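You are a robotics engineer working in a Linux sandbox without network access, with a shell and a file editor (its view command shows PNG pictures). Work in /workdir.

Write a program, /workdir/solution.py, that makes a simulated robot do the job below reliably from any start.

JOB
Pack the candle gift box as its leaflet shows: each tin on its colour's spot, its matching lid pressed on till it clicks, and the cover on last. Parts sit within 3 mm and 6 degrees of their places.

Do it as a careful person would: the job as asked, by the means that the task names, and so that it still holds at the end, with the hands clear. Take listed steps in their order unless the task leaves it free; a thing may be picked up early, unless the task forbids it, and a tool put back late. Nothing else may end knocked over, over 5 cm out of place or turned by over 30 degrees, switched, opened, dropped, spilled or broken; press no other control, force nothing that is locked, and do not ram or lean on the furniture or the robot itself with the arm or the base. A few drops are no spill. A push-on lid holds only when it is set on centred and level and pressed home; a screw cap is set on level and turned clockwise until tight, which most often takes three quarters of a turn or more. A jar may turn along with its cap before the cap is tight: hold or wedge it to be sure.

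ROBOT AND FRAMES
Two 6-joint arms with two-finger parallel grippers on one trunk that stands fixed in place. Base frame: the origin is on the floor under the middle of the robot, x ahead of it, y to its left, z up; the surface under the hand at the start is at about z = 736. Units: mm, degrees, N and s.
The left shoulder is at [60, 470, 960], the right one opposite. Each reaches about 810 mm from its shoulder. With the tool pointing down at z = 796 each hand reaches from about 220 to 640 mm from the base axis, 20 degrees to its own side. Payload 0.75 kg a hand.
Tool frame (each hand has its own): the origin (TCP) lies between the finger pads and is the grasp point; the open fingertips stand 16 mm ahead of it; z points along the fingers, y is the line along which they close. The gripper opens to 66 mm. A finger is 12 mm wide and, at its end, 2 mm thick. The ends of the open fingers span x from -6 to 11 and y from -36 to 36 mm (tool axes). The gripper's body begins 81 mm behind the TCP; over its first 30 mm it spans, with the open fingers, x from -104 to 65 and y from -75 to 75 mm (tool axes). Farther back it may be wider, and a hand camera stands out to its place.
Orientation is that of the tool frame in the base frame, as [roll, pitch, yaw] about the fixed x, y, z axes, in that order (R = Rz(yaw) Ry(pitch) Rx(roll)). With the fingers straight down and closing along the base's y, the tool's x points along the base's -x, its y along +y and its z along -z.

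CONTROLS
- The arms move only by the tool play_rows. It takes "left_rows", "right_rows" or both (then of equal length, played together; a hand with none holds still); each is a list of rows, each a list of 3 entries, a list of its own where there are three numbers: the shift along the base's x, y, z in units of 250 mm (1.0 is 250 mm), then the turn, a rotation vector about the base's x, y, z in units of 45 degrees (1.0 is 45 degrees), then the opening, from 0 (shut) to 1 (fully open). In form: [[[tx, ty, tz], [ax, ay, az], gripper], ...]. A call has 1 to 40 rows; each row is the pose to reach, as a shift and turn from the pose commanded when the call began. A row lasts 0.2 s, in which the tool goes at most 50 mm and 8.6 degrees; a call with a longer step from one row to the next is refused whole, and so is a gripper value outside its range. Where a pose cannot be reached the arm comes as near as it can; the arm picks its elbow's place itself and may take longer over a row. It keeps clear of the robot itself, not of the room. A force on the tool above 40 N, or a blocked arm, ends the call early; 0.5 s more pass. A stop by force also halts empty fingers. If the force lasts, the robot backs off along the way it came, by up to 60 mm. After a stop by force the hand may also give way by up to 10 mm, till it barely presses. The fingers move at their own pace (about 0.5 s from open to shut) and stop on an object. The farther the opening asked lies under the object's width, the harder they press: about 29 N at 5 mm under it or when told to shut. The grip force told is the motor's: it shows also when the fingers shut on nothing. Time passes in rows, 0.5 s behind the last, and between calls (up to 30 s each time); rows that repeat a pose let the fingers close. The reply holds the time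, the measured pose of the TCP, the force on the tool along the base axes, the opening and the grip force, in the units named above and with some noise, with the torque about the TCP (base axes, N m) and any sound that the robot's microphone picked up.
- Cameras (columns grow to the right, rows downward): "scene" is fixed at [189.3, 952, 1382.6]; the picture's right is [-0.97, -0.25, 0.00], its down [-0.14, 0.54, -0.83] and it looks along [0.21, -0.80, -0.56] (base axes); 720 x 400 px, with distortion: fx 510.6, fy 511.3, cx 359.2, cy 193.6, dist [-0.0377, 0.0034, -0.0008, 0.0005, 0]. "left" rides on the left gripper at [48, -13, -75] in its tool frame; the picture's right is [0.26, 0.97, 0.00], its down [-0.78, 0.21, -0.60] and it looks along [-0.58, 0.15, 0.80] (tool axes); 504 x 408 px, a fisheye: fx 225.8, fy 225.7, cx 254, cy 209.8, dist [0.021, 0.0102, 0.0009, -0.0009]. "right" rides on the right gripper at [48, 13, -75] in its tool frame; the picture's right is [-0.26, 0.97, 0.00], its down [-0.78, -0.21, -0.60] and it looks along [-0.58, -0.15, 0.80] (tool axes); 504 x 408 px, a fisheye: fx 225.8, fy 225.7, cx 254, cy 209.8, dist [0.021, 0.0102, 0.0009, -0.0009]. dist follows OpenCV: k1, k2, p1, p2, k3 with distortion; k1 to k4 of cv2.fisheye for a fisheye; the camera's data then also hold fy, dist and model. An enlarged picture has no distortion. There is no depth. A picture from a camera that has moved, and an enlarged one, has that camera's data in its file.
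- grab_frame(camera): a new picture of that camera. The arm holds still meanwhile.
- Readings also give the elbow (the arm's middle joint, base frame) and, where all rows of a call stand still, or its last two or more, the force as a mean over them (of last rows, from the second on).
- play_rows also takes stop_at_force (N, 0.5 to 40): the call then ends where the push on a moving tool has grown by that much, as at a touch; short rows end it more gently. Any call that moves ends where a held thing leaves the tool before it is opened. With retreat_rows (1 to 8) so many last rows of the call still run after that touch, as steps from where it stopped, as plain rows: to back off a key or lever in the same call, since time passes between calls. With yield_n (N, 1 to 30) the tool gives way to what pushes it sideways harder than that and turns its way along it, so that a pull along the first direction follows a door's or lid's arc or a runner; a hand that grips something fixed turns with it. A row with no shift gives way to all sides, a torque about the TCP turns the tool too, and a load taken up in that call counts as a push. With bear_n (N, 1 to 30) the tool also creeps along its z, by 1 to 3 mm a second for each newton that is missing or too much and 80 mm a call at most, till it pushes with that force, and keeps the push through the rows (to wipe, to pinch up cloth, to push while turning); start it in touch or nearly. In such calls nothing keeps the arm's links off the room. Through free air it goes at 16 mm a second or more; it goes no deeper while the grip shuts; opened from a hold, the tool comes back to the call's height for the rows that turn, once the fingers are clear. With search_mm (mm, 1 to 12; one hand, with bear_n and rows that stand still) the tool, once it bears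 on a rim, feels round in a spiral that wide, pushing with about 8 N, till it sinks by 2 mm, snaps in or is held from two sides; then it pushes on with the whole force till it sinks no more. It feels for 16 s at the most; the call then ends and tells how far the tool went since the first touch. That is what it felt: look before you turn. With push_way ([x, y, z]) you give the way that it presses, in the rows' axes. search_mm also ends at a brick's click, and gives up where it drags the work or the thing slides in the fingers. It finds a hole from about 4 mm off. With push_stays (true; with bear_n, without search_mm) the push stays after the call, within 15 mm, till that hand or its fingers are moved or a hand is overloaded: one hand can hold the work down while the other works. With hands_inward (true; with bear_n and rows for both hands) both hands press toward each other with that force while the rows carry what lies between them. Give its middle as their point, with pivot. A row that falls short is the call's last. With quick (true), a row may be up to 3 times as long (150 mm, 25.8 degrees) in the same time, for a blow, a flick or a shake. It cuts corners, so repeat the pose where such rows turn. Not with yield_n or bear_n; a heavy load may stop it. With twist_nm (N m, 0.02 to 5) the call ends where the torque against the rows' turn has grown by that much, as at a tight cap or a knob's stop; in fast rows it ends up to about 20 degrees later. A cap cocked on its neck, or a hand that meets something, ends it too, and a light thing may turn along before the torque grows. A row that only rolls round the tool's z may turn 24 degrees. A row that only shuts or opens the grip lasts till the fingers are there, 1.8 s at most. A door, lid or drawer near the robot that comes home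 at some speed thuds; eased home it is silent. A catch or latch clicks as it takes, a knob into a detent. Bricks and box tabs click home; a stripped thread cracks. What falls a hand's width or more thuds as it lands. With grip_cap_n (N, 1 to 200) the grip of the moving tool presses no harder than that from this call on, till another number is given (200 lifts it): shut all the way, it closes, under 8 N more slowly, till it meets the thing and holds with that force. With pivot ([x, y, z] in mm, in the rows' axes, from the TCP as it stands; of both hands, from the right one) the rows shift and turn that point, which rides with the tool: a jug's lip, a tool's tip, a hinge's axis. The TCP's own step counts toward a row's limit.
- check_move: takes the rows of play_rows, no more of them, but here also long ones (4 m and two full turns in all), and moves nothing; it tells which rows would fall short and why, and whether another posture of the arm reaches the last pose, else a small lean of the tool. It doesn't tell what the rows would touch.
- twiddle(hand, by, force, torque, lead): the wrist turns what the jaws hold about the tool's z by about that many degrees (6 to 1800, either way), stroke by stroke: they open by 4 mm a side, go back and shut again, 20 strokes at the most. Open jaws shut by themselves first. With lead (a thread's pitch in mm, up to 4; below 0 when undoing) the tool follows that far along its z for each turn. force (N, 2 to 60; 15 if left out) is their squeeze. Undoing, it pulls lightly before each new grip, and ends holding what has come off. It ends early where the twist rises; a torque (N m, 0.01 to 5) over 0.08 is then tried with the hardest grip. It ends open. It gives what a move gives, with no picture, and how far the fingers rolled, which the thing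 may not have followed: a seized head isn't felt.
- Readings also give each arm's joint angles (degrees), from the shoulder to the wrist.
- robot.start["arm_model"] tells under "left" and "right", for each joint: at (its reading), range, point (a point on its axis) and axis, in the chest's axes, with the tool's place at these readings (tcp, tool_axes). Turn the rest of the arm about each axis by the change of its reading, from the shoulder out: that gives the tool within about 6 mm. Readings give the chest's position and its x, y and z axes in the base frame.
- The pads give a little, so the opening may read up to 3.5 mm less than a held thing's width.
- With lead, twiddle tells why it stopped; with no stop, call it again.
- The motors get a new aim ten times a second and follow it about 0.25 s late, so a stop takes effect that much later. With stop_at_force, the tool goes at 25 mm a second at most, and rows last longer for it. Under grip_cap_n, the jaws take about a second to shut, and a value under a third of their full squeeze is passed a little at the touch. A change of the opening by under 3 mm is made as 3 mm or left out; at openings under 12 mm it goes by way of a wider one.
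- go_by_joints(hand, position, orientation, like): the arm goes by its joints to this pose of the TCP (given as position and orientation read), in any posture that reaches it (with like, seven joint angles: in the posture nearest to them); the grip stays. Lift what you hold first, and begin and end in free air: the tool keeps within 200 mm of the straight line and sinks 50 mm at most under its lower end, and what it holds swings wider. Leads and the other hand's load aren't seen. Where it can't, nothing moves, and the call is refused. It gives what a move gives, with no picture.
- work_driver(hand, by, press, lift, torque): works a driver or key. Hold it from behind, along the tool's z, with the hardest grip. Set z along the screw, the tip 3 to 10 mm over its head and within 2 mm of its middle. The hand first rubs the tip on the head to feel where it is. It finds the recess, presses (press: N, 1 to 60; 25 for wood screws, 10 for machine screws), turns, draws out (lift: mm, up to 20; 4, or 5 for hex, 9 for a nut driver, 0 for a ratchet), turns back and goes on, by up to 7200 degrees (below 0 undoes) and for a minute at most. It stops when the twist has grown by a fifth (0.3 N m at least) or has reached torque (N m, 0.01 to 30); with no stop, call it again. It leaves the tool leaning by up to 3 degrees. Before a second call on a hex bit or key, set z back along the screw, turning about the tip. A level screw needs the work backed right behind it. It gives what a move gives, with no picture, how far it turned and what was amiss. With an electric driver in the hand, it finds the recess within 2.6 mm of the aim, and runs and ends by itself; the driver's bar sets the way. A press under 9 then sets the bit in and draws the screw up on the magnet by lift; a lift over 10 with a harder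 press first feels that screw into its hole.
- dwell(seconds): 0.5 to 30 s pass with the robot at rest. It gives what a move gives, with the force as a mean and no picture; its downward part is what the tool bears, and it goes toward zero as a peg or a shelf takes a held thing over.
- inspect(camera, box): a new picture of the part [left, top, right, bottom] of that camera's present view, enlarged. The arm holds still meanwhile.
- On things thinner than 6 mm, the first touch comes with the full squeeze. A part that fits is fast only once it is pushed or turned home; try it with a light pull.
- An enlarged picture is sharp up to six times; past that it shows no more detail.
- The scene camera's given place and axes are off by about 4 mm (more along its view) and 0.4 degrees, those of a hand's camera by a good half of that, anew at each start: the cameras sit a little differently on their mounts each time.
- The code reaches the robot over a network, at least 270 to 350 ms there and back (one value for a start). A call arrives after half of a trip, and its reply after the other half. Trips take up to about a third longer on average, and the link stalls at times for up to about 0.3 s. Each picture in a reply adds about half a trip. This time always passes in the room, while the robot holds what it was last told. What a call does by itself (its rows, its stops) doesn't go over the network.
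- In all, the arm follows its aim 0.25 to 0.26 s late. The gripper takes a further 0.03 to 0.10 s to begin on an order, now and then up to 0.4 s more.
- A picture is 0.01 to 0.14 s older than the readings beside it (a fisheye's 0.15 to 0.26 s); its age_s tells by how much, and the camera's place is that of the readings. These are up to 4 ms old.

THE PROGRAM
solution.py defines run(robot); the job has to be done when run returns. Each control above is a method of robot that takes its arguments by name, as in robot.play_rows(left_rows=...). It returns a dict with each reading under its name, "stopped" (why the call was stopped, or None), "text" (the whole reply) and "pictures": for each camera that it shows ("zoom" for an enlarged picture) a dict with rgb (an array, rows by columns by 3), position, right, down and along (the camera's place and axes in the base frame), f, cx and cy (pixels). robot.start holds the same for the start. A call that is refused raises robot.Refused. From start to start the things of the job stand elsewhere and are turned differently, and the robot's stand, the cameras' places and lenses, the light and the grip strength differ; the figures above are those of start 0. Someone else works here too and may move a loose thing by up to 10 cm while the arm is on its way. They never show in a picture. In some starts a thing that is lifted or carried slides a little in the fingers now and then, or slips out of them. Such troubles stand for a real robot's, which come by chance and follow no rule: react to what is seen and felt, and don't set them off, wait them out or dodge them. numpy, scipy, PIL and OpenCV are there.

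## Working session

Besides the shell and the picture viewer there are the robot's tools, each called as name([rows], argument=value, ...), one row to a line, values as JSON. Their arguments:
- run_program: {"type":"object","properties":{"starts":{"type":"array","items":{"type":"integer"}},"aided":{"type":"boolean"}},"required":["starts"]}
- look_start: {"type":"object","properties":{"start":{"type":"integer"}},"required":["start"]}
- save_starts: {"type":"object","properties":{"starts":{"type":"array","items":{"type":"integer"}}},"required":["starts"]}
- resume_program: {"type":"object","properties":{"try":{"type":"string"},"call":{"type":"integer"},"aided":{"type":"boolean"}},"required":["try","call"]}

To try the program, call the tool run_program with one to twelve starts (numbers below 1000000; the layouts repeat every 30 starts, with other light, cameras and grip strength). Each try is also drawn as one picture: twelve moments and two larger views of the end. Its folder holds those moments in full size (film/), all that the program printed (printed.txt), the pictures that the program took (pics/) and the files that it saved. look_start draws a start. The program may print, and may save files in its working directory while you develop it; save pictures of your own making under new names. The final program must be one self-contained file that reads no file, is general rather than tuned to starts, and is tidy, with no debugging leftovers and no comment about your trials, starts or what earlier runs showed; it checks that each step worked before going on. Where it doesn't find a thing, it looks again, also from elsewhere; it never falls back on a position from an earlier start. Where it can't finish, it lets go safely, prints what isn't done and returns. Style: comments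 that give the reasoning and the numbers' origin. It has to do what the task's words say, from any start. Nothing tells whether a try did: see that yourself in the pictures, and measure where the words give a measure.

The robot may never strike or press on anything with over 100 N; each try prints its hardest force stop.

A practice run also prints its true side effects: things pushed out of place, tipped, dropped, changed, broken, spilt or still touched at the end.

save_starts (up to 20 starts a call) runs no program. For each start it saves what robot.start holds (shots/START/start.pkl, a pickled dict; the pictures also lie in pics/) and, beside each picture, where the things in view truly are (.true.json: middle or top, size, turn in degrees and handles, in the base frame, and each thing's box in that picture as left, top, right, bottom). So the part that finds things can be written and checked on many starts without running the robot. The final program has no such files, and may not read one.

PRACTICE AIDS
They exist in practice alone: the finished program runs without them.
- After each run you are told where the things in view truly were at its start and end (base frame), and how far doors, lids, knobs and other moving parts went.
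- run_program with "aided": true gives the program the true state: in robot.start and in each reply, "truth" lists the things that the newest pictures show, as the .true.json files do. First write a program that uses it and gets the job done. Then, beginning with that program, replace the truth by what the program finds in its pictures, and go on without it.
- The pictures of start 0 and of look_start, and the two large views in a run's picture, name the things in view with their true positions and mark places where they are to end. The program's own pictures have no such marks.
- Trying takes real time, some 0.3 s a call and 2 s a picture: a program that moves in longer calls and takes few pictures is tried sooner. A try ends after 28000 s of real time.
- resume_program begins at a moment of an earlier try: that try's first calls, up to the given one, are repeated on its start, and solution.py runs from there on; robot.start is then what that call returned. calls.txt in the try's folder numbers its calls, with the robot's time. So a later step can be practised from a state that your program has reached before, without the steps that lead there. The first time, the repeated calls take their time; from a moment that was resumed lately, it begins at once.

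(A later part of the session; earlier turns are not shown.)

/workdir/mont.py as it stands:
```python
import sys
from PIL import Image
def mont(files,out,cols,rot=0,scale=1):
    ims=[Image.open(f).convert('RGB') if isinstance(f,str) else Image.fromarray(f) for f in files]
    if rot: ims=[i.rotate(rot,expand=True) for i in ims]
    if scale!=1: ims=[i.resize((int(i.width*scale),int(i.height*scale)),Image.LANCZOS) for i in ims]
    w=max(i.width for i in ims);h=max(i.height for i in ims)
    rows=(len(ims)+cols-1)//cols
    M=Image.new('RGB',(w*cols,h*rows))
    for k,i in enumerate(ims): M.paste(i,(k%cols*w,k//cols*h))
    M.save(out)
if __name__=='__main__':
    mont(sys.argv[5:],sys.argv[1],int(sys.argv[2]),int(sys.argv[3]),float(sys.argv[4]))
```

View /workdir/runs/055_start218367/film.png

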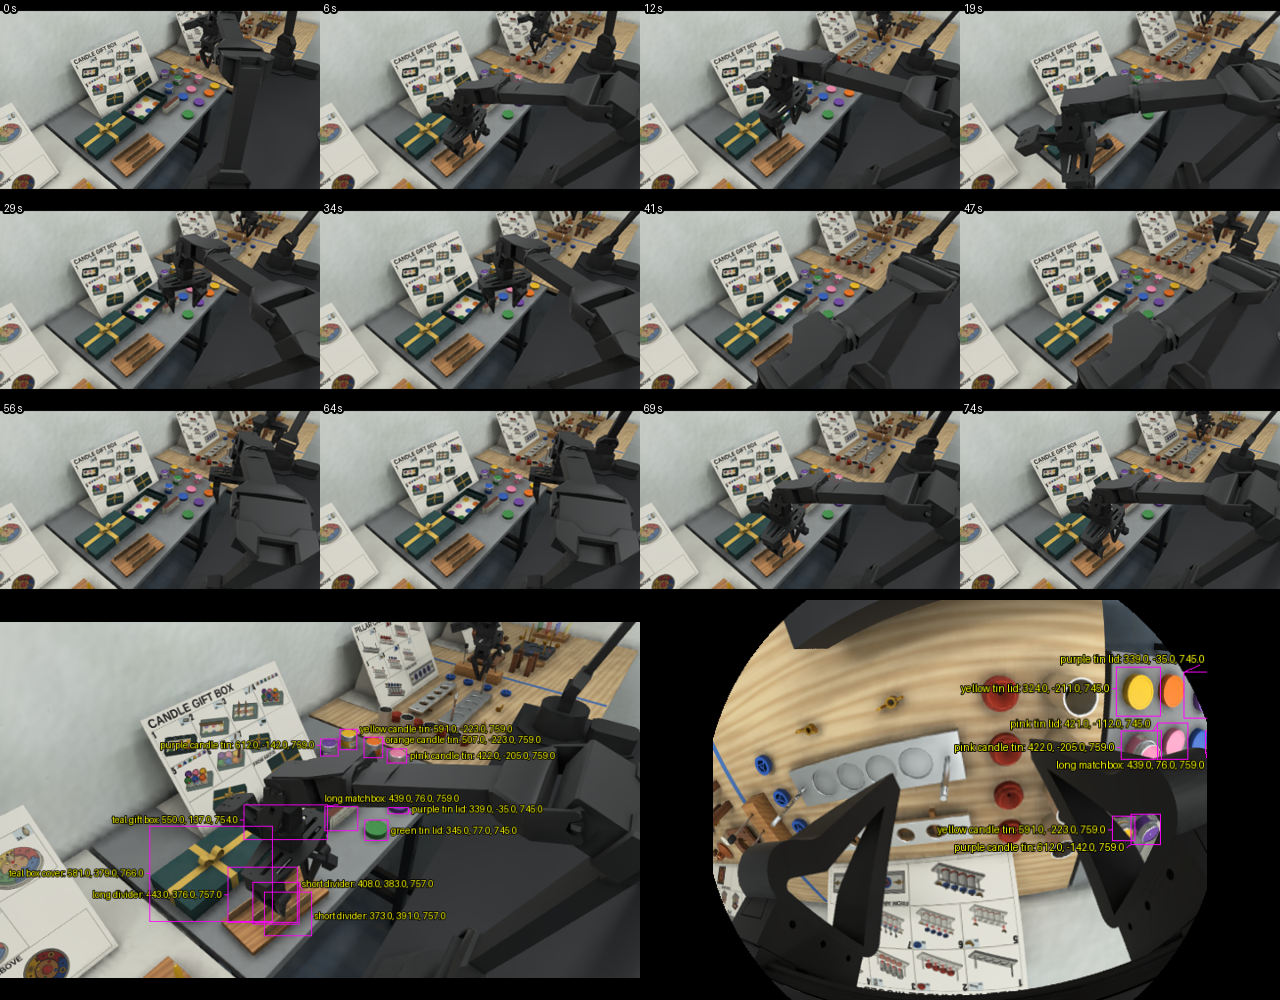

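```bash
cd /workdir && cat src/60_sight.py
```

```text
# ---------------------------------------------------------------- finding things

MAP_STEP, MAP_REACH = 3.0, 560.0    # mm: a cell of the search maps, and half of their side
FLATTEST = np.sin(radians(21))      # a flatter view cannot place a thing that lies flat


def paint_maps(rgb, shade):
    hue, saturation, value = cv2.split(cv2.cvtColor(np.float32(rgb / 255), cv2.COLOR_RGB2HSV))
    return {name: ((hue - h0) % 360 <= h1 - h0) & (saturation >= s0) & (saturation <= s1)
            & (value >= shade * v0) & (value <= v1 + 0.01) for name, (h0, h1, s0, s1, v0, v1) in HUES.items()}


def sample(image, pixels):
    return cv2.remap(image, np.float32(pixels), None, cv2.INTER_LINEAR)


class Search:
    """Looks in one picture for things that stand on the table round some point, by their paints."""

    def __init__(self, world, picture, middle, shade=1.0):
        self.world, self.picture, self.camera = world, picture, picture.camera
        self.layers, self.maps = {}, {}
        rows, columns = picture.rgb.shape[:2]
        pixels = np.stack(np.meshgrid(np.arange(1, columns, 3), np.arange(1, rows, 3)), -1)
        depth, paint = self.draw(pixels)
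        self.depth, paint = (cv2.resize(np.float32(a), (columns, rows), interpolation=cv2.INTER_NEAREST)
                             for a in (depth * picture.shows(pixels), paint))
        # Paint that a known thing accounts for counts neither for nor against.
        foretold = paint_maps(paint[..., :3] * (paint != PAINT["table"]).any(-1, keepdims=True), shade)
        self.votes = {}
        for name, there in paint_maps(cv2.GaussianBlur(picture.rgb, (0, 0), 0.8), shade).items():
            new = 1 - cv2.dilate(np.uint8(foretold[name]), np.ones((5, 5)))
            self.votes[name] = np.float32(np.where(there, new, -1.0))
        span = np.arange(-MAP_REACH, MAP_REACH, MAP_STEP)
        self.cells = middle[:2] + np.stack(np.meshgrid(span, span, indexing="ij"), -1)

    def draw(self, pixels, bodies=None):
        rays = self.picture.rays(pixels).reshape(-1, 3) @ self.camera[:3, :3].T
        depth, paint = self.world.cast(self.camera[:3, 3], rays, bodies)
        return depth.reshape(pixels.shape[:2]), paint.reshape(*pixels.shape[:2], 4)

    def pixels(self, points):
        """Where points show; off the picture if a known thing hides them."""
        local = apply(inv(self.camera), points)
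        pixels = self.picture.project(local)
        pixels[sample(self.depth, pixels) < norm(local, axis=-1) - 8] = -9
        return pixels

    def map(self, paint, z, upright):
        """Seen from above at a height: 1 where the paint is, -1 where not, 0 if hidden."""
        if z not in self.layers:
            points = np.dstack([self.cells, np.full(self.cells.shape[:2], self.world.table.local[2, 3] + z)])
            self.layers[z] = self.pixels(points)
            if not upright:
                self.layers[z][unit(points - self.camera[:3, 3])[..., 2] > -FLATTEST] = -9
        if (paint, z) not in self.maps:
            self.maps[paint, z] = np.pad(sample(self.votes[paint], self.layers[z]), 70)
        return self.maps[paint, z]

    def candidates(self, body, yaws, count):
        """The best places on the table for a body."""
        groups, (nx, ny) = probes(body), self.cells.shape[:2]
        scores = np.zeros((len(yaws), nx, ny), np.float32)
        for score, yaw in zip(scores, yaws):
            for paint, sign, points in groups:
                steps = (apply(flat(0, 0, 0, yaw), points)[:, :2] / MAP_STEP).round().astype(int) + 70
                votes = sum(self.map(paint, z, body.kind == "leaflet")[i:i + nx, j:j + ny]
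                            for (i, j), z in zip(steps, points[:, 2]))
                score += votes * (sign / len(points) / len(groups))
            score[:] = cv2.GaussianBlur(score, (0, 0), 0.8)
        found = []
        while len(found) < count and scores.max() > 0.5:
            k, i, j = np.unravel_index(scores.argmax(), scores.shape)
            found.append(flat(*self.cells[i, j], 0, yaws[k]))
            scores[:, norm(self.cells - self.cells[i, j], axis=2) < 40] = 0
        return found

    def likeness(self, body, local):
        """How well a drawing of a round thing at about this pose fits the picture."""
        ghost = Body(body.name, body.solids, self.world.table, local)
        middle = apply(inv(self.camera) @ ghost.pose, ghost.middle)
        half = int(42 * self.picture.focal[0] / norm(middle)) + 4
        span = np.arange(-half, half + 1)
        pixels = self.picture.project(middle) + np.stack(np.meshgrid(span, span), -1)
        paint = self.draw(pixels[4:-4, 4:-4], [ghost])[1]
        drawn = cv2.GaussianBlur(np.float32(paint[..., :3] @ FEATURES), (0, 0), 1.0)
        return cv2.matchTemplate(self.picture.colours(pixels) @ FEATURES, drawn, cv2.TM_CCOEFF_NORMED).max()

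    def find(self, body, twins):
        """A pose for the body, or None. A tin and the lid of its colour are twins."""
        if not body.colour:
            # The leaflet faces the robot, more or less; of the others only the box has a front and a back.
            reach = {"box": 180, "leaflet": 72}.get(body.kind, 90)
            return next(iter(self.candidates(body, np.arange(-reach, reach, 4.0) - 90, 1)), None)
        best, eye = (0.6, None), self.camera[:3, 3] - self.world.table.local[:3, 3]
        for local in self.candidates(body, [0.0], 3):
            # The twin's top, on the same line of sight, must explain the picture less well.
            ray = local[:3, 3] + UP * body.high[2] - eye
            rivals = [self.likeness(twin, flat(*(eye + ray * (twin.high[2] - eye[2]) / ray[2])[:2]))
                      for twin in twins]
            fit = self.likeness(body, local)
            if fit > max([best[0]] + rivals):
                best = (fit, local)
        return best[1]


def painted_points(body, random):
    """Points spread evenly over the telling paints of a body: (paint, points, normals)."""
    found = {}
    for way in unit(random.normal(size=(80, 3))):
        eye = body.middle + 1e4 * way
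        disc = unit(np.cross(way, random.normal(size=(150, 3)))) * np.sqrt(random.random((150, 1)))
        rays = unit(body.middle + disc * norm(body.high - body.middle) - eye)
        hits = [solid.hit(eye, rays) for solid in body.solids]
        nearest = np.min([t for t, _ in hits], 0)
        for solid, (t, normal) in zip(body.solids, hits):
            met = (t == nearest) & np.isfinite(t)
            if solid.name in HUES:
                found.setdefault(solid.name, []).append(np.c_[eye + rays[met] * t[met, None], normal[met]])
    every = sum(len(rows) for parts in found.values() for rows in parts) // 300 + 1
    return [(name, *np.hsplit(np.vstack(parts)[::every], 2)) for name, parts in found.items()]


def find_fallen(world, body, pictures):
    """The poses, any way up, that best lay a body's paints on what several pictures show.

    Random poses are bred: the best are kept and varied by less and less. Gives pairs of
    score and pose; the score is 1 if all of the paint is seen in all of the pictures.
    """
    random = np.random.default_rng(0)
    searches = [Search(world, picture, body.pose[:3, 3], shade=0.55) for picture in pictures]
    patches = painted_points(body, random)

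    def lowest(turns):
        return world.table.local[2, 3] - (turns[:, 2] @ (body.corners - body.middle).T).min(1)

    def rate(places, turns, blur):
        score, area = np.zeros((2, len(places)))
        for search, (name, points, normals) in itertools.product(searches, patches):
            points = (points - body.middle) @ turns.transpose(0, 2, 1) + places[:, None]
            sight = search.camera[:3, 3] - points
            facing = np.maximum((normals @ turns.transpose(0, 2, 1) * sight).sum(2), 0) / norm(sight, axis=2) ** 3
            # Print and shadow hide some paint, so missing paint counts only half.
            votes = cv2.GaussianBlur(np.maximum(search.votes[name], -0.5), (0, 0), blur)
            score += (facing * sample(votes, search.pixels(points))).sum(1)
            area += facing.sum(1)
        return score, area

    seeds = []
    for search in searches:
        pixels = np.argwhere(np.max([search.votes[name] for name, _, _ in patches], 0) > 0)[:, ::-1]
        rays = search.picture.rays(random.permutation(pixels)[:1500]) @ search.camera[:3, :3].T
        seeds += [(search.camera[:3, 3], ray) for ray in rays if ray[2] < -FLATTEST]
    if len(seeds) < 60:
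        return []
    # The first poses rest on a face, with some painted point on a line of sight to that paint.
    # Half of them stay flat on the table, the others are free to lie on other things.
    count = 6000
    eyes, rays = random.choice(seeds, count).transpose(1, 0, 2)
    grounded = random.random(count) < 0.5
    turns = Rotation.from_euler("xz", np.c_[random.integers(0, 4, count) * np.pi / 2, random.uniform(0, 7, count)])
    painted = turns.apply(random.choice(np.vstack([points for _, points, _ in patches]), count) - body.middle)
    heights = lowest(turns.as_matrix()) + random.uniform(0, 50, count) * ~grounded + painted[:, 2]
    places = eyes + rays * ((heights - eyes[:, 2]) / rays[:, 2])[:, None] - painted
    directions = unit(np.vstack([np.eye(3), -np.eye(3), list(itertools.product(both(1), repeat=3))]))
    for scale in np.geomspace(1, 0.04, 22):
        matrices = turns.as_matrix()
        places[:, 2] = np.maximum(places[:, 2] * ~grounded, lowest(matrices))
        score, area = rate(places, matrices, 0.7 + 3 * scale)
        # Poses that point different ways are bred apart, so that none dies out early.
        order = np.argsort(-score)
        breeds = (2 * (matrices[:, :, 2] @ directions.T).argmax(1) + grounded)[order]
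        best = [order[breeds == breed][:4] for breed in np.unique(breeds)]
        result = [(score[i] / (area[i] + 1e-12), pose(places[i], matrices[i]) @ pose(-body.middle))
                  for i, *_ in best]
        kept = np.concatenate(best)
        parents = np.tile(kept, 12)
        noise = random.normal(size=(len(parents), 6)) * scale * np.repeat(np.linspace(0, 1, 12), len(kept))[:, None]
        places, grounded = places[parents] + 16 * noise[:, :3], grounded[parents]
        noise[grounded, 3:5] = 0
        turns = Rotation.from_rotvec(0.4 * noise[:, 3:]) * turns[parents]
    return sorted(result, key=lambda each: -each[0])
```

```bash
cd /workdir && python mont.py tmp/m.png 3 0 1 runs/055_start218367/pics/000_left.png runs/055_start218367/pics/0{06,11,16,22,28}_left.png; cat src/90_run.py
```

```text
# ---------------------------------------------------------------- the job

TURNS = 12          # actions spent on one part before the job is given up
LAST_TRY = 5        # at putting a held thing aside properly, before it is just let down
CENTRED = 2.0       # mm; leaves a millimetre of the allowed three for the cameras' error
# Shifts and turns of the box, well short of the 5 cm and 30 degrees by which a thing may end out of place.
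DRAWS = list(itertools.product([(0, 0, 0), *ring(18, 0, 8), *ring(36, 0, 12)], (0, -11, 11, -21, 21)))


class Job(Hands):
    """Works through the leaflet, always at the first step that is not seen to be done."""

    def __init__(self, robot):
        super().__init__(robot)
        scene, box, depth = self.scene, self.scene.box, BOX_RIM - BOX_FLOOR
        places = [flat(WELL_MIDDLE, 0, BOX_FLOOR)] + [flat(x, 0, BOX_FLOOR, 90) for x in CROSSINGS]
        # How well each is lined up is about half of its clearance.
        self.seats = {d: Seat(box, T, depth, 0.8, play=spread(0.5, 0.3, 0, 0.6, 0, 0.15))
                      for d, T in zip(scene.dividers, places)}
        for c, tin in scene.tins.items():
            self.seats[tin] = Seat(box, flat(*SPOTS[c], BOX_FLOOR), depth, 1.1,
                                   play=spread(1.2, 1.2, 0, 0, 0, 0), middle=SPOTS[c])
        for c, lid in scene.lids.items():
            # An unpressed lid rests 1.5 mm high.
            self.seats[lid] = Seat(scene.tins[c], flat(0, 0, LID_SEAT + 1.5), TIN_TOP - LID_SEAT, 0.9, 4.0,
                                   middle=SPOTS[c])
        pocket = (np.mean(POCKET_X), 0)
        self.seats[scene.matchbox] = Seat(box, flat(*pocket, BOX_FLOOR, 90), depth, 1.1,
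                                          play=spread(1.5, 1, 0, 0, 0, 0.8), middle=pocket)
        # The box's walls centre the cover. It rests on the lids, so shifting it would drag the tins.
        self.seats[scene.cover] = Seat(box, flat(0, 0, COVER_SEAT), 32, 1.0, play=spread(0.8, 0.8, 0, 0, 0, 0.5))
        self.current = None     # the part that is being worked on
        self.box_home = None    # where the box stood before it was first drawn
        self.turns = dict.fromkeys([*self.seats, None], 0)
        self.centrings, self.draws = dict.fromkeys(self.seats, 0), dict.fromkeys(self.seats, 0)

    def is_in(self, body):
        seat = self.seats[body]
        return body.parent is seat.parent and seat.error(body, body.pose)[0] < PITCH / 2

    def is_askew(self, body):
        """Neither in a seat nor standing on the table."""
        return body.parent is self.scene.table and (tilt_of(body.local) > 1 or body.local[2, 3] > 1)

    def is_done(self, body):
        if body.kind == "lid":
            return body not in self.scene.things
        seat, allowed = self.seats[body], CENTRED if self.centrings[body] < 2 else 3.0
        return self.is_in(body) and (not seat.middle or seat.error(body, body.pose)[0] < allowed)

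    def to_do(self):
        """The contents are checked before the cover goes on; after that they are hidden."""
        return [] if self.is_in(self.scene.cover) else [body for body in self.seats if not self.is_done(body)]

    def take_stock(self):
        """Find whatever is missing. A part that lies in its seat belongs to it."""
        scene = self.scene
        # What has fallen comes first, as it may hide other things; a fallen cover can hide them all.
        for body in sorted(scene.things, key=lambda b: not b.upset):
            if not body.known or body.upset or body.astray and not self.is_askew(scene.cover):
                self.find(body, self.seats.get(body))
        for body, seat in self.seats.items():
            if body.parent is scene.table and seat.takes(body, body.pose):
                E = inv(seat.pose) @ body.pose
                self.world.put(body, seat.parent, seat.play, seat.local @ flat(*E[:2, 3] * bool(seat.middle)))
                if seat.parent is scene.box:
                    scene.packed(body)

    def plan(self, body):
        """The next move toward its seat for a part that is about upright."""
        if tilt_of(body.pose) > UPRIGHT:
            return Move()
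        stops = self.planner.free_seats(body, self.arms.values())
        if body.kind == "divider":  # it stands only in a slot, so it is passed on by the slot of its twin
            stops = [self.seats[d] for d in self.scene.dividers if d.solids is body.solids and not self.is_in(d)]
        box, solids = self.scene.box, self.scene.box.solids
        if body.kind == "matchbox":     # it goes in beside the candles, also if they are yet to come
            box.shape(solids + [Drum(LID_RADIUS + 1, (0, BOX_FLOOR + LID_SEAT + LID_HEIGHT), c, SPOTS[c])
                                for c, tin in self.scene.tins.items() if not self.is_in(tin)])
        move = self.planner.deliver(body, self.seats[body], stops)
        box.shape(solids)
        return move

    def choose(self, bodies):
        """Tins may go in in any order, and so may lids: one that is hard to get at waits,
        since the others may be in its way."""
        best = (bodies[0], Move())
        for body in bodies:
            move = self.plan(body)
            note('PLAN', body.name, move.cost, move.arm and (move.arm.hand, round(180 - tilt_of(move.held)), move.seat.parent.name, move.seat.pose[:2, 3], round(tilt_of(move.seat.pose))))  # DEV
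            if move.cost < EASY:
                return body, move
            if move.cost < best[1].cost:
                best = (body, move)
        return best

    def bring(self, body, move):
        if not move.arm:
            body.astray, body.upset = True, body.parent is self.scene.table
            raise Trouble(f"no arm can bring the {body.name} to its place")
        note('MOVE', body.name, move.cost, move.seat.parent.name, round(tilt_of(move.seat.pose)))  # DEV
        self.take(body, move)
        move.arm.clicked = False
        self.set_down(move.arm, move.seat)
        if body.kind == "lid" and self.is_in(body):
            self.close(move.arm, body)

    def close(self, arm, lid):
        """Press a lid home. The click counts, even if the move then goes wrong."""
        tin = lid.parent
        try:
            self.press(arm, lid)
        finally:
            if arm.clicked:
                self.scene.closed(tin, lid)
        self.world.loosen(tin, tin.play)
        self.scene.look(arm)
        note('closed', self.scene.report.get(tin), np.array(self.seats[tin].error(tin, tin.pose)))  # DEV
        if not arm.clicked:
            raise Trouble(f"the {lid.name} did not click")

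    def centre(self, body):
        """Shift a part to the middle of its compartment without taking it out."""
        seat = self.seats[body]._replace(mouth=0, within=0.8)
        note('CENTRE', body.name, seat.error(body, body.pose)[0])  # DEV
        self.centrings[body] += 1
        move = self.planner.deliver(body, seat, [])
        if not move.arm:
            raise Trouble(f"no hand gets at the {body.name}")
        self.take(body, move)
        self.set_down(move.arm, seat, carry=False)

    def draw_box(self, moves):
        """Draw the box nearer, or round, if that makes some parts' moves much easier; tells if it did."""
        scene, planner, box = self.scene, self.planner, self.scene.box
        # Round things go in from any side, and nothing helps a thing that no hand gets at.
        costs = {b: move.cost for b, move in moves.items() if not b.colour and (move.arm or planner.holds(b, b.pose))}
        body = max(costs, key=costs.get, default=None)
        # Dividers have the least clearance, so they need the steadiest arm.
        if body is None or costs[body] < (STEADY if body.kind == "divider" else HARD) or self.draws[body] >= 2:
            return False
        self.draws[body] += 1
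        contents, start = [b for b in scene.things if box in b.lineage()], box.local
        home = start if self.box_home is None else self.box_home
        holds, best = planner.holds(box, box.pose, WALL_GRIPS), Move(sum(costs.values()) - 4)
        for shift, turn in DRAWS:
            seat = Seat(scene.table, flat(*home[:3, 3] + shift, yaw_of(home) + turn))
            if planner.room(apply(seat.pose, skin(grid(*map(both, BOX_HALF), 10), 8)), 5, contents) > 0:
                box.local = seat.local
                cost = sum(self.plan(b).cost for b in costs) + abs(turn) / 10
                box.local = start
                if cost < best.cost and (move := planner.join(box, holds, seat)).arm:
                    best = move._replace(cost=cost)
        if best.arm:
            note('DRAW', body.name, tw(twist_to(start, best.seat.local)), best.cost)  # DEV
            self.box_home = home
            self.slide(box, best)
        return bool(best.arm)

    def contents_in_order(self):
        """The last chance to see the contents, before the cover hides them."""
        for body in self.scene.things:
            if body.parent is self.scene.box:
                self.world.loosen(body, 0.5 * body.play)
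        for turn in (25, -25):
            self.glance(self.scene.box.pose[:3, 3], turn)
        self.take_stock()
        return self.to_do() == [self.scene.cover]

    def advance(self):
        """Do one action toward the first step that is not done."""
        # What has fallen is first stood on the table, so that what it fell on can be checked.
        for body in filter(self.is_askew, self.to_do()):
            self.current, move = body, self.planner.clearing(body)
            if move.arm:
                self.bring(body, move)
                return
        self.current = body = self.to_do()[0]
        # The tins leave the fingers no room at the box's wall, so it is first placed for what comes after them.
        if body.kind == "tin" and not any(map(self.is_in, self.scene.tins.values())):
            if self.draw_box({b: self.plan(b) for b in (self.scene.matchbox, self.scene.cover)}):
                return
        if self.is_in(body) and body.kind != "lid":
            self.centre(body)
        elif body is not self.scene.cover or self.contents_in_order():
            rest = [b for b in self.to_do()[1:] if b.colour and b.kind == body.kind and not self.is_in(b)]
            self.current, move = self.choose([body] + rest)
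            if not self.draw_box({self.current: move}):
                self.bring(self.current, move)

    def spare_seat(self, arm):
        """Somewhere to put a held thing aside, the way up that it is held."""
        scene, body = self.scene, arm.held
        if body.kind == "divider":
            return Seat(scene.rack, flat(0, RACK_SLOTS[scene.dividers.index(body)], RACK_FLOOR), 9, 0.8, play=IN_RACK)
        for seat in self.planner.free_seats(body, self.arms.values()):
            if tilt_of(body.pose) > 45:
                seat = laid(body, seat, resting(body.pose))
            if self.planner.stance(arm, body, body.local, seat.pose, FULL_GAP)[0] < FAIR:
                return seat
        raise Trouble(f"there is no room for the {body.name}")

    def recover(self, failures):
        """Get both hands empty and into free air, after so many vain tries at that."""
        for arm in self.arms.values():
            if arm.held and not arm.holds():
                self.unseat(arm.held)
                arm.held = None
            if not arm.held and arm.opening == 0:
                arm.grip(arm.gap + LET_GO + 2, grip_cap_n=200)
            if arm.stopped or arm.pose[2, 3] < self.scene.table.local[2, 3] + BOW_TOP:
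                arm.back_off(35)
        for arm in self.arms.values():
            # A divider that is let go anywhere but in a slot falls flat, and cannot be picked up again.
            if arm.held and failures >= (LAST_TRY if arm.held.kind == "divider" else 2):
                self.put_by(arm)
            elif body := arm.held:
                self.set_down(arm, self.spare_seat(arm))
                body.upset |= body.kind == "lid"    # one that would not go on may be the wrong way up

    def work(self):
        self.survey()
        setbacks = 0    # in a row, without the hands coming free in between
        while True:
            self.current = None
            try:
                if setbacks:
                    self.recover(setbacks - 1)
                setbacks = 0
                self.take_stock()
                if not len(self.planner.ground):
                    self.planner.map_table()
                    self.scene.leaflet.worth = 0
                if not self.to_do():
                    return
                self.advance()
            except Trouble as trouble:
                note('TROUBLE', trouble)  # DEV
                print(f"Setback: {trouble}")
                setbacks += 1
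            self.turns[self.current] += 1
            if self.turns[self.current] >= TURNS:
                return

    def finish(self):
        for attempt in range(3):
            try:
                self.recover(attempt * LAST_TRY)
                for arm in self.arms.values():
                    self.park(arm)
                break
            except Trouble as trouble:
                print(f"Setback while clearing the hands: {trouble}")
        left = self.to_do()
        print("Not done: " + ", ".join(body.name for body in left) if left else "The gift box is packed.")


def run(robot):
    job = Job(robot)
    try:
        job.work()
    except Exception as error:      # whatever it is, the hands must still let go
        note(traceback.format_exc())  # DEV
        print(f"The job was broken off: {error!r}")
    job.finish()
```

View /workdir/tmp/m.png

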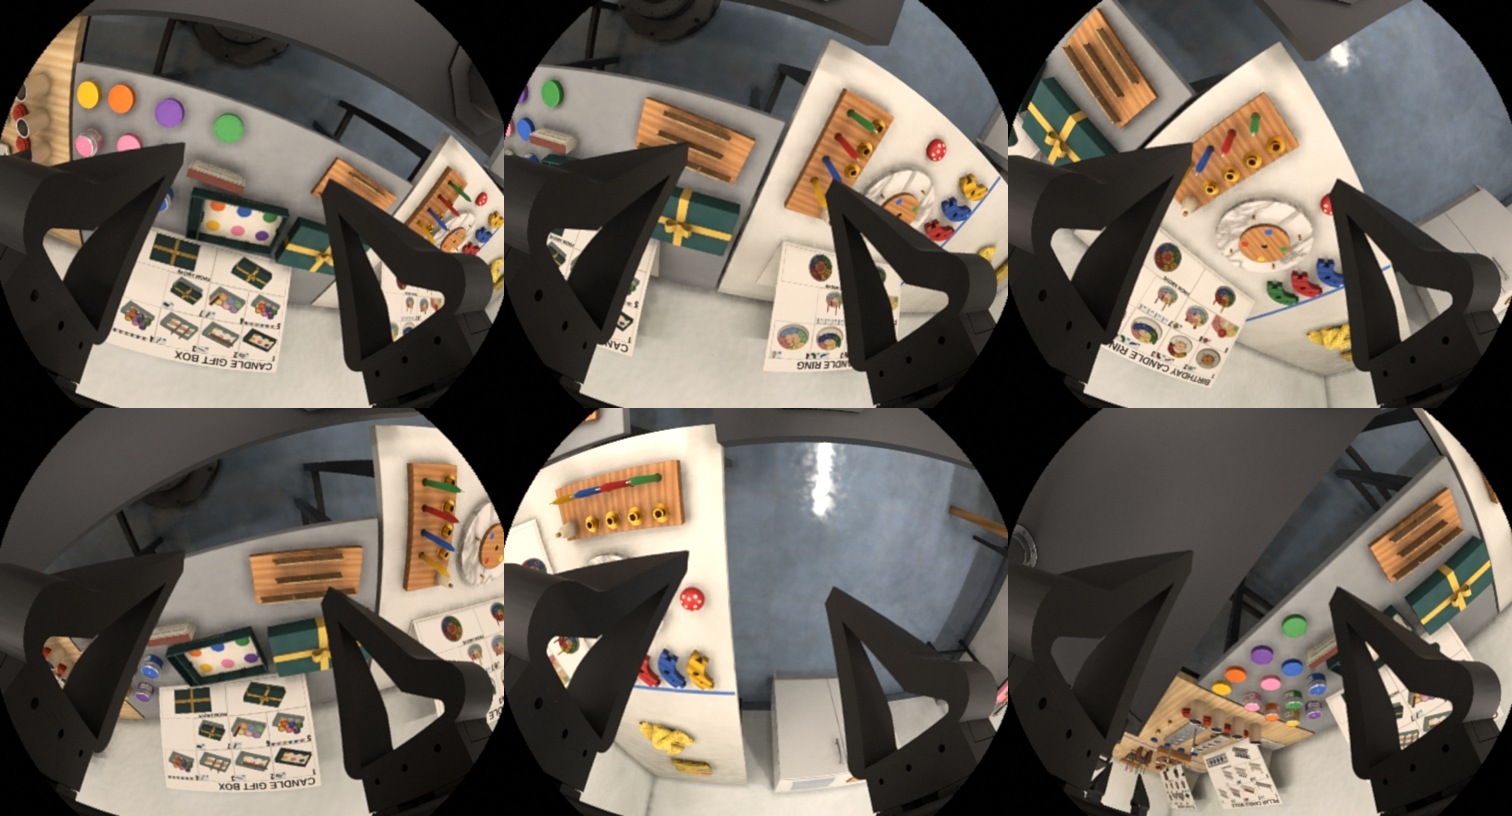

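save_starts(starts=[218367])

```text
shots/218367: start.pkl, pics/000_scene.true.json, pics/000_right.true.json, pics/000_left.true.json
```

```bash
cd /workdir && cat src/30_things.py; sed -n 1,140p src/80_job.py; ls shots | wc -l; ls *.py
```

```text
# ---------------------------------------------------------------- the kit
# Sizes were measured by fitting these models to close pictures of the parts.
# Each thing's frame lies in the middle of its foot, x along its length, z up.

TABLE_Z = 738.0  # the given 736 mm, give or take the stand; refined by the cameras

# The box: x points to the matchbox pocket. Its walls are 3 mm thick.
BOX_HALF, BOX_RIM, BOX_FLOOR = (105.8, 62.2), 32.6, 3.2
WELL_X, WELL_Y, POCKET_X = (-103.0, 75.9), 59.3, (78.9, 103.0)
WELL_MIDDLE, PITCH, SPOT_RADIUS = -13.5, 60.5, 16.8
# The colours in the leaflet's order, and where their spots are printed.
COLOURS = ("orange", "blue", "green", "yellow", "pink", "purple")
SPOTS = {colour: (WELL_MIDDLE + PITCH * (1 - i % 3), PITCH * (i // 3 - 0.5))
         for i, colour in enumerate(COLOURS)}
CROSSINGS = (WELL_MIDDLE + PITCH / 2, WELL_MIDDLE - PITCH / 2)

LONG_HALF, SHORT_HALF, DIVIDER_HEIGHT = 88.5, 58.4, 27.9
RACK_SLOTS, RACK_FLOOR = (36.0, 0.0, -36.0), 5.0
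TIN_RADIUS, TIN_SHOULDER, TIN_TOP, NECK_RADIUS, LABEL = 26.0, 31.0, 41.6, 24.0, (4.2, 26.2)
LID_RADIUS, LID_HEIGHT, LID_SEAT = 26.3, 13.9, 29.7
MATCHBOX_HALF, MATCHBOX_HEIGHT = (54.9, 9.8), 42.0
COVER_HALF, COVER_TOP, BOW_TOP, COVER_SEAT = (110.6, 67.0), 34.8, 57.0, 15.2
SHEET_HALF, SHEET_LENGTH, SHEET_LEAN = 210.0, 306.0, radians(29.7)


def both(half):
    return -half, half


def box_solids():
    (x, y), walls = BOX_HALF, (0, BOX_RIM)
    solids = [block(both(x), (s * WELL_Y, s * y), walls, "teal") for s in (-1, 1)]
    solids += [block(xs, both(WELL_Y), walls, "teal")
               for xs in ((-x, WELL_X[0]), (WELL_X[1], POCKET_X[0]), (POCKET_X[1], x))]
    solids += [block(WELL_X, both(WELL_Y), (0, BOX_FLOOR), "cream"),
               block(POCKET_X, both(WELL_Y), (0, BOX_FLOOR), "teal")]
    solids += [Drum(SPOT_RADIUS, (2, BOX_FLOOR + 0.02), c, SPOTS[c]) for c in COLOURS]
    # Pairs of ribs, 3.8 mm apart and bevelled at the top, guide the dividers' ends.
    for s in (-1, 1):
        rib = [(s * 1.9, BOX_FLOOR), (s * 4.9, BOX_FLOOR), (s * 4.9, 30.1), (s * 1.9, 28.5)]
        for wall, inward in zip(WELL_X, (4.1, -4.1)):
            solids.append(Hull([(wall + d, u, z) for d in (0, inward) for u, z in rib], "teal"))
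        for at, side in itertools.product(CROSSINGS, (-1, 1)):
            solids.append(Hull([(at + u, side * (WELL_Y - d), z)
                                for d in (0, 4.1) for u, z in rib], "teal"))
    return solids


def shade_solid(x, y, half_x, half_y):
    """The dark round a packed part, where no edge of the box shows any more."""
    solid = block((x - half_x, x + half_x), (y - half_y, y + half_y), (0, 22), "shade")
    solid.points, solid.ways = solid.points[:0], solid.ways[:0]
    return solid


def divider_solids(half, notches, web):
    """A 3 mm card; at each notch only the web's heights are left."""
    ends = [-half] + [at + d for at in notches for d in both(2.0)] + [half]
    solids = [block(ends[i:i + 2], both(1.4), (0, DIVIDER_HEIGHT), "card")
              for i in range(0, len(ends), 2)]
    return solids + [block((at - 2, at + 2), both(1.4), web, "card") for at in notches]


def rack_solids():
    grooves = [block(both(half + 3), (y - 2.8, y + 2.8), (11, 12.22), "groove")
               for half, y in zip((LONG_HALF, SHORT_HALF, SHORT_HALF), RACK_SLOTS)]
    return [block(both(100), both(48), (0, 12.2), "wood")] + grooves


def tin_solids(colour):
    """Body, neck, label and wax."""
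    return [Drum(TIN_RADIUS - 0.05, (0, TIN_SHOULDER), "metal"),
            Drum(NECK_RADIUS, (TIN_SHOULDER, TIN_TOP - 0.5), "metal"),
            Drum(TIN_RADIUS, LABEL, colour),
            Drum(21.8, (TIN_TOP - 0.1, TIN_TOP), colour)]


def lid_solids(colour, z=0.0):
    return [Drum(LID_RADIUS, (z, z + LID_HEIGHT), colour)]


def matchbox_solids():
    xs, ys, top = both(MATCHBOX_HALF[0]), both(MATCHBOX_HALF[1]), MATCHBOX_HEIGHT
    strikers = [block(xs, ys, zs, "brown") for zs in ((0, 0.05), (top - 0.05, top))]
    return [block(xs, ys, (0.05, top - 0.05), "paper")] + strikers


def cover_solids():
    """Shell, two ribbons, and the bow, whose folds are not modelled."""
    (x, y), ribbon = COVER_HALF, both(9.2)
    return [block(both(x), both(y), (0, COVER_TOP), "teal"),
            block(both(x + 0.1), ribbon, (0, COVER_TOP + 0.1), "gold"),
            block(ribbon, both(y + 0.1), (0, COVER_TOP + 0.1), "gold"),
            block(both(31), both(10.5), (COVER_TOP, BOW_TOP + 1), "blind")]


def on_sheet(x, up, proud=0.0):
    """A point of the leaflet, which leans back from its foot."""
    s, c = np.sin(SHEET_LEAN), np.cos(SHEET_LEAN)
    return x, up * s - proud * c, up * c + proud * s


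def leaflet_solids():
    """The sheet and its boldest drawing, the shut box from above."""
    def patch(xs, ups, proud, paint):
        return Hull([on_sheet(*p) for p in itertools.product(xs, ups, (-2, proud))], paint)
    return [patch(both(SHEET_HALF), (0, SHEET_LENGTH), 0, "sheet"),
            patch((45, 157.5), (17, 84.5), 0.05, "teal"),
            patch((45, 157.5), (46.1, 55.5), 0.1, "gold"),
            patch((96.6, 106), (17, 84.5), 0.1, "gold")]


def finger_solids(side):
    """A finger, y counted outward from its pad: the exact tip, and the rest roughly."""
    tip = [(x, y, 15.7) for x in (-0.3, 9.6) for y in (0, 1.8)]
    tip += [(18, 0, -25), (18.1, 18.3, -25), (-14.1, 3.6, -25), (-14.1, 18.3, -25)]
    rest = [(x, y, z) for z, xs, ys in ((-14, (-13, 16.5), (-0.3, 14)), (-40, (-36, 27), (-0.5, 23)),
                                        (-54, (-36, 27), (-1, 23)), (-82, (-26, 20), (-1, 24)))
            for x in xs for y in ys]
    mirror = np.array([1, side, 1])
    knuckle = list(itertools.product((-10, 24), (15, 35), (-60, -38)))
    return [Hull(tip * mirror, "finger"), Hull(rest * mirror, "blind"), Hull(knuckle * mirror, "blind")]


# The gripper's rail, its motor, and the bracket that stands out at its back (tool axes).
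PALM = (((-26, 22), (-76, 76), (-108, -81)), ((-30, 25), (-28, 28), (-215, -108)),
        ((-106, -30), (-24, 24), (-160, -100)))

# Ranges of hue (degrees), saturation and value by which a paint is searched for.
HUES = {
    "orange": (10, 36, 0.5, 1, 0.4, 1), "yellow": (39, 64, 0.42, 1, 0.4, 1),
    "green": (100, 152, 0.28, 1, 0.25, 1), "blue": (200, 234, 0.48, 1, 0.25, 1),
    "purple": (250, 293, 0.28, 1, 0.2, 1), "pink": (297, 356, 0.15, 0.65, 0.45, 1),
    "teal": (150, 206, 0.22, 1, 0.08, 0.6), "gold": (36, 64, 0.35, 1, 0.35, 1),
    "wood": (16, 43, 0.33, 0.8, 0.25, 1), "brown": (-14, 22, 0.24, 0.62, 0.25, 0.85),
    "white": (0, 360, 0, 0.26, 0.5, 1), "card": (22, 48, 0.25, 0.62, 0.25, 1),
}


def grid(xs, ys, z):
    return np.array([(x, y, z) for x in xs for y in ys], float)


def ring(radius, z, n=10):
    a = np.linspace(0, 2 * np.pi, n, endpoint=False)
    return np.c_[radius * np.cos(a), radius * np.sin(a), np.full(n, z)]


def outline(x, y, z):
    return np.vstack([grid(np.linspace(-x, x, 7)[1:-1], both(y), z),
                      grid(both(x), np.linspace(-y, y, 5)[1:-1], z)])


def probes(body):
    """How a thing is recognised: groups of (paint, 1 if there or -1 if not, points)."""
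    kind, colour = body.kind, body.colour
    if colour:
        top, radius = body.high[2], body.solids[-1].radius
        return [(colour, 1, ring(radius - 5, top)), (colour, 1, ring(9, top, 5)),
                (colour, -1, ring(radius + 5, top, 14))]
    if kind == "box":
        spots = [(c, 1, ring(9, top, 4) + (*SPOTS[c], 0)) for c, top in body.tops.items()]
        return 2 * [("teal", 1, outline(104, 61, BOX_RIM - 6))] + spots
    if kind == "cover":
        return [("teal", 1, grid((-100, -60, -20, 20, 60, 100), (-58, -22, 22, 58), COVER_TOP)),
                ("gold", 1, grid((-100, -75, -50, 50, 75, 100), both(4), COVER_TOP)),
                ("gold", 1, grid(both(4), (-58, -40, -25, 25, 40, 58), COVER_TOP))]
    if kind == "rack":
        return [("wood", 1, outline(94, 42, 12)), ("wood", -1, outline(107, 55, 12)),
                ("wood", 1, grid((-60, 0, 60), both(18), 12))]
    if kind == "matchbox":
        return [("brown", 1, grid(np.linspace(-49, 49, 7), both(4), MATCHBOX_HEIGHT))] * 2 + [
            ("brown", -1, outline(61, 16, MATCHBOX_HEIGHT))]
    return [("teal", 1, np.array([on_sheet(x, u) for x in (53, 86, 116, 150) for u in (27, 74)])),
            ("gold", 1, np.array([on_sheet(x, 51) for x in (55, 78, 124, 148)]
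                                 + [on_sheet(101, u) for u in (27, 74)])),
            ("white", 1, np.array([on_sheet(x, u) for x in (19, 35, 168, 184) for u in (27, 74)]))]
# ---------------------------------------------------------------- handling

# Close to its shoulder and this high over the table, a hand is out of everything's way.
PERCH_RADIUS, PERCH_HEIGHT = 235.0, 220.0
FINGERTIP = np.array([7.0, 0.0, 15.7])


def in_hand(body, watched=True):
    """The doubt about a held thing; the pads fix it along their own line.

    The hand's own camera cannot tell a thing's tilt, and sees a divider only edge on.
    Unless the other hand watches, it is best to trust the grip in these.
    """
    if body.kind == "divider":
        return spread(1.5, 0.4, 1.5, 1, 1.5, 0.7) * (1 if watched else 0.1)
    return spread(2, 1, 2, *((1.5, 2.5) if watched else (0.4, 0.4)), 0 if body.colour else 1.5)


class Hands:
    """The single actions: looking, taking, setting down and pressing."""

    def __init__(self, robot):
        self.scene = scene = Scene(robot)
        self.robot, self.world, self.arms, self.planner = robot, scene.world, scene.arms, Planner(scene)

    def perch(self, arm, yaw=0):
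        above = flat(*arm.shoulder[:2], self.scene.table.local[2, 3] + PERCH_HEIGHT, yaw)
        return above @ pose((PERCH_RADIUS, 0, 0), STRAIGHT_DOWN)

    def other(self, arm):
        return self.arms["left" if arm.hand == "right" else "right"]

    def travel(self, arm, goal):
        if arm.is_contorted():
            arm.unwind(self.perch(arm))
        arm.go(*self.planner.route(arm, goal))

    def park(self, arm):
        goal = self.perch(arm)
        if norm(goal[:3, 3] - arm.pose[:3, 3]) > 30:
            self.travel(arm, goal)

    def make_way(self, arm, point):
        """Park the other arm, unless it is a good way off on its own side."""
        side = 1 if arm.hand == "left" else -1
        if side * (point[1] - self.other(arm).pose[1, 3]) < 330:
            self.park(self.other(arm))

    # -- looking

    def survey(self):
        """Find the box, then view the table round it with both hands, which also calibrates them."""
        scene, planner = self.scene, self.planner
        for hand, arm in self.arms.items():
            scene.digest(scene.take(arm, self.robot.start["pictures"][hand]))
        for arm in self.arms.values():
            arm.go(self.perch(arm))
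        for yaw, arm in itertools.product((0, 35, -35, 70, -70), self.arms.values()):
            if not scene.box.known:
                arm.go(raised(self.perch(arm, yaw), 80))
                scene.look(arm)
        if not scene.box.known:
            raise Trouble("the box is nowhere to be seen")
        for arm in sorted(self.arms.values(), key=lambda a: norm(a.shoulder - scene.box.pose[:3, 3])):
            # Till the leaflet is found, it is taken to stand right behind the box.
            planner.mark_ends(scene.leaflet.pose if scene.leaflet.known else scene.box.pose @ flat(0, BOX_HALF[1]))
            self.park(self.other(arm))
            for view in planner.varied_views(arm, self.spots((-110, -30)), 7):
                with contextlib.suppress(Trouble):  # one view more or less does not matter
                    self.travel(arm, view)
                    scene.look(arm)
        scene.calibrate()

    def spots(self, depths):
        """Spots along the table, so far behind the box. A view takes in some 200 mm round its spot."""
        return apply(self.scene.box.pose, grid(range(-240, 401, 160), depths, 0))

    def glance(self, point, turn=0):
        """Look at a spot with whichever hand gets nearest; gives a list of at most one picture."""
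        for distance, lean in GLANCES:
            for arm in sorted(self.arms.values(), key=lambda a: norm(a.shoulder - point)):
                goal = self.planner.viewpoint(arm, point, distance, lean, turn)
                if goal is not None:
                    self.make_way(arm, goal[:3, 3])
                    arm.opening = 1.0
                    self.travel(arm, goal)
                    return [self.scene.look(arm)]
        return []

    def find(self, body, seat):
        """Look for a thing where it last was, then all over the table.

        A thing with a seat is one that is handled: it may have fallen over, or into that seat.
        """
        scene, last = self.scene, apply(body.pose, body.middle)

        def fallen(hint, least):
            if seat is None or not pictures:
                return None
            hints = [body.pose if body.known and not body.astray else None, hint, seat.pose]
            return scene.seek_fallen(body, pictures, [T for T in hints if T is not None], least)

        note('FIND', body.name, last)  # DEV
        # Far from the kit there may be a wall or other people's things.
        kit = [*self.planner.ground, *(b.pose[:2, 3] for b in scene.things if b.known and b is not scene.leaflet)]
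        spots = [spot for spot in self.spots((-150, 10, 170)) if norm(kit - spot[:2], axis=1).min() < 130]
        spots.sort(key=lambda spot: norm((spot - last)[:2]))
        for spot in ([last] if body.known else []) + spots:
            pictures = self.glance(spot)
            if not pictures:
                continue
            if scene.seen(body) and not body.upset:
                return
            # One view can only hint at how a thing lies; it takes others to be sure.
            T = fallen(None, POSSIBLE)
            if T is None and spot is not last:
                continue
            pictures = pictures if T is None else []
            for turn in (40, -40, 0):
                if len(pictures) < 3:
                    pictures += self.glance(spot if T is None else apply(T, body.middle), turn)
                if scene.seen(body) and not body.upset:
                    return
            T = fallen(T, LIKELY)
            if T is not None:
                scene.adopt(body, T, pictures)
                return
            if body.parent is scene.box:    # it was seen to go in, and it lies nowhere near: it is hidden
                body.astray = False
                return
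        raise Trouble(f"the {body.name} is nowhere to be seen")

    def post_watcher(self, arm, seat):
        """Have the other hand's camera face a seat from the side; gives that arm or None."""
        watcher = self.other(arm)
        for distance, lean in WATCHES:
            goal = self.planner.viewpoint(watcher, seat.pose[:3, 3], distance, lean)
            if goal is not None and norm(goal[:3, 3] - arm.pose[:3, 3]) > 230:
                if norm(goal[:3, 3] - watcher.pose[:3, 3]) > 15:
                    self.travel(watcher, goal)
281
build.py
cal.py
dev.py
devtail.py
ed.py
ev.py
exp_fall.py
exp_lid.py
exp_uncover.py
exp_unwind.py
fal.py
jt.py
lib.py
lide.py
lidf.py
low.py
mb.py
meas.py
mont.py
ov.py
pl.py
pl2.py
pl3.py
pl4.py
pl5.py
pre.py
rp.py
rp2.py
rr.py
sl.py
solution.py
st.py
st2.py
st3.py
tr.py
tt.py
why.py
```

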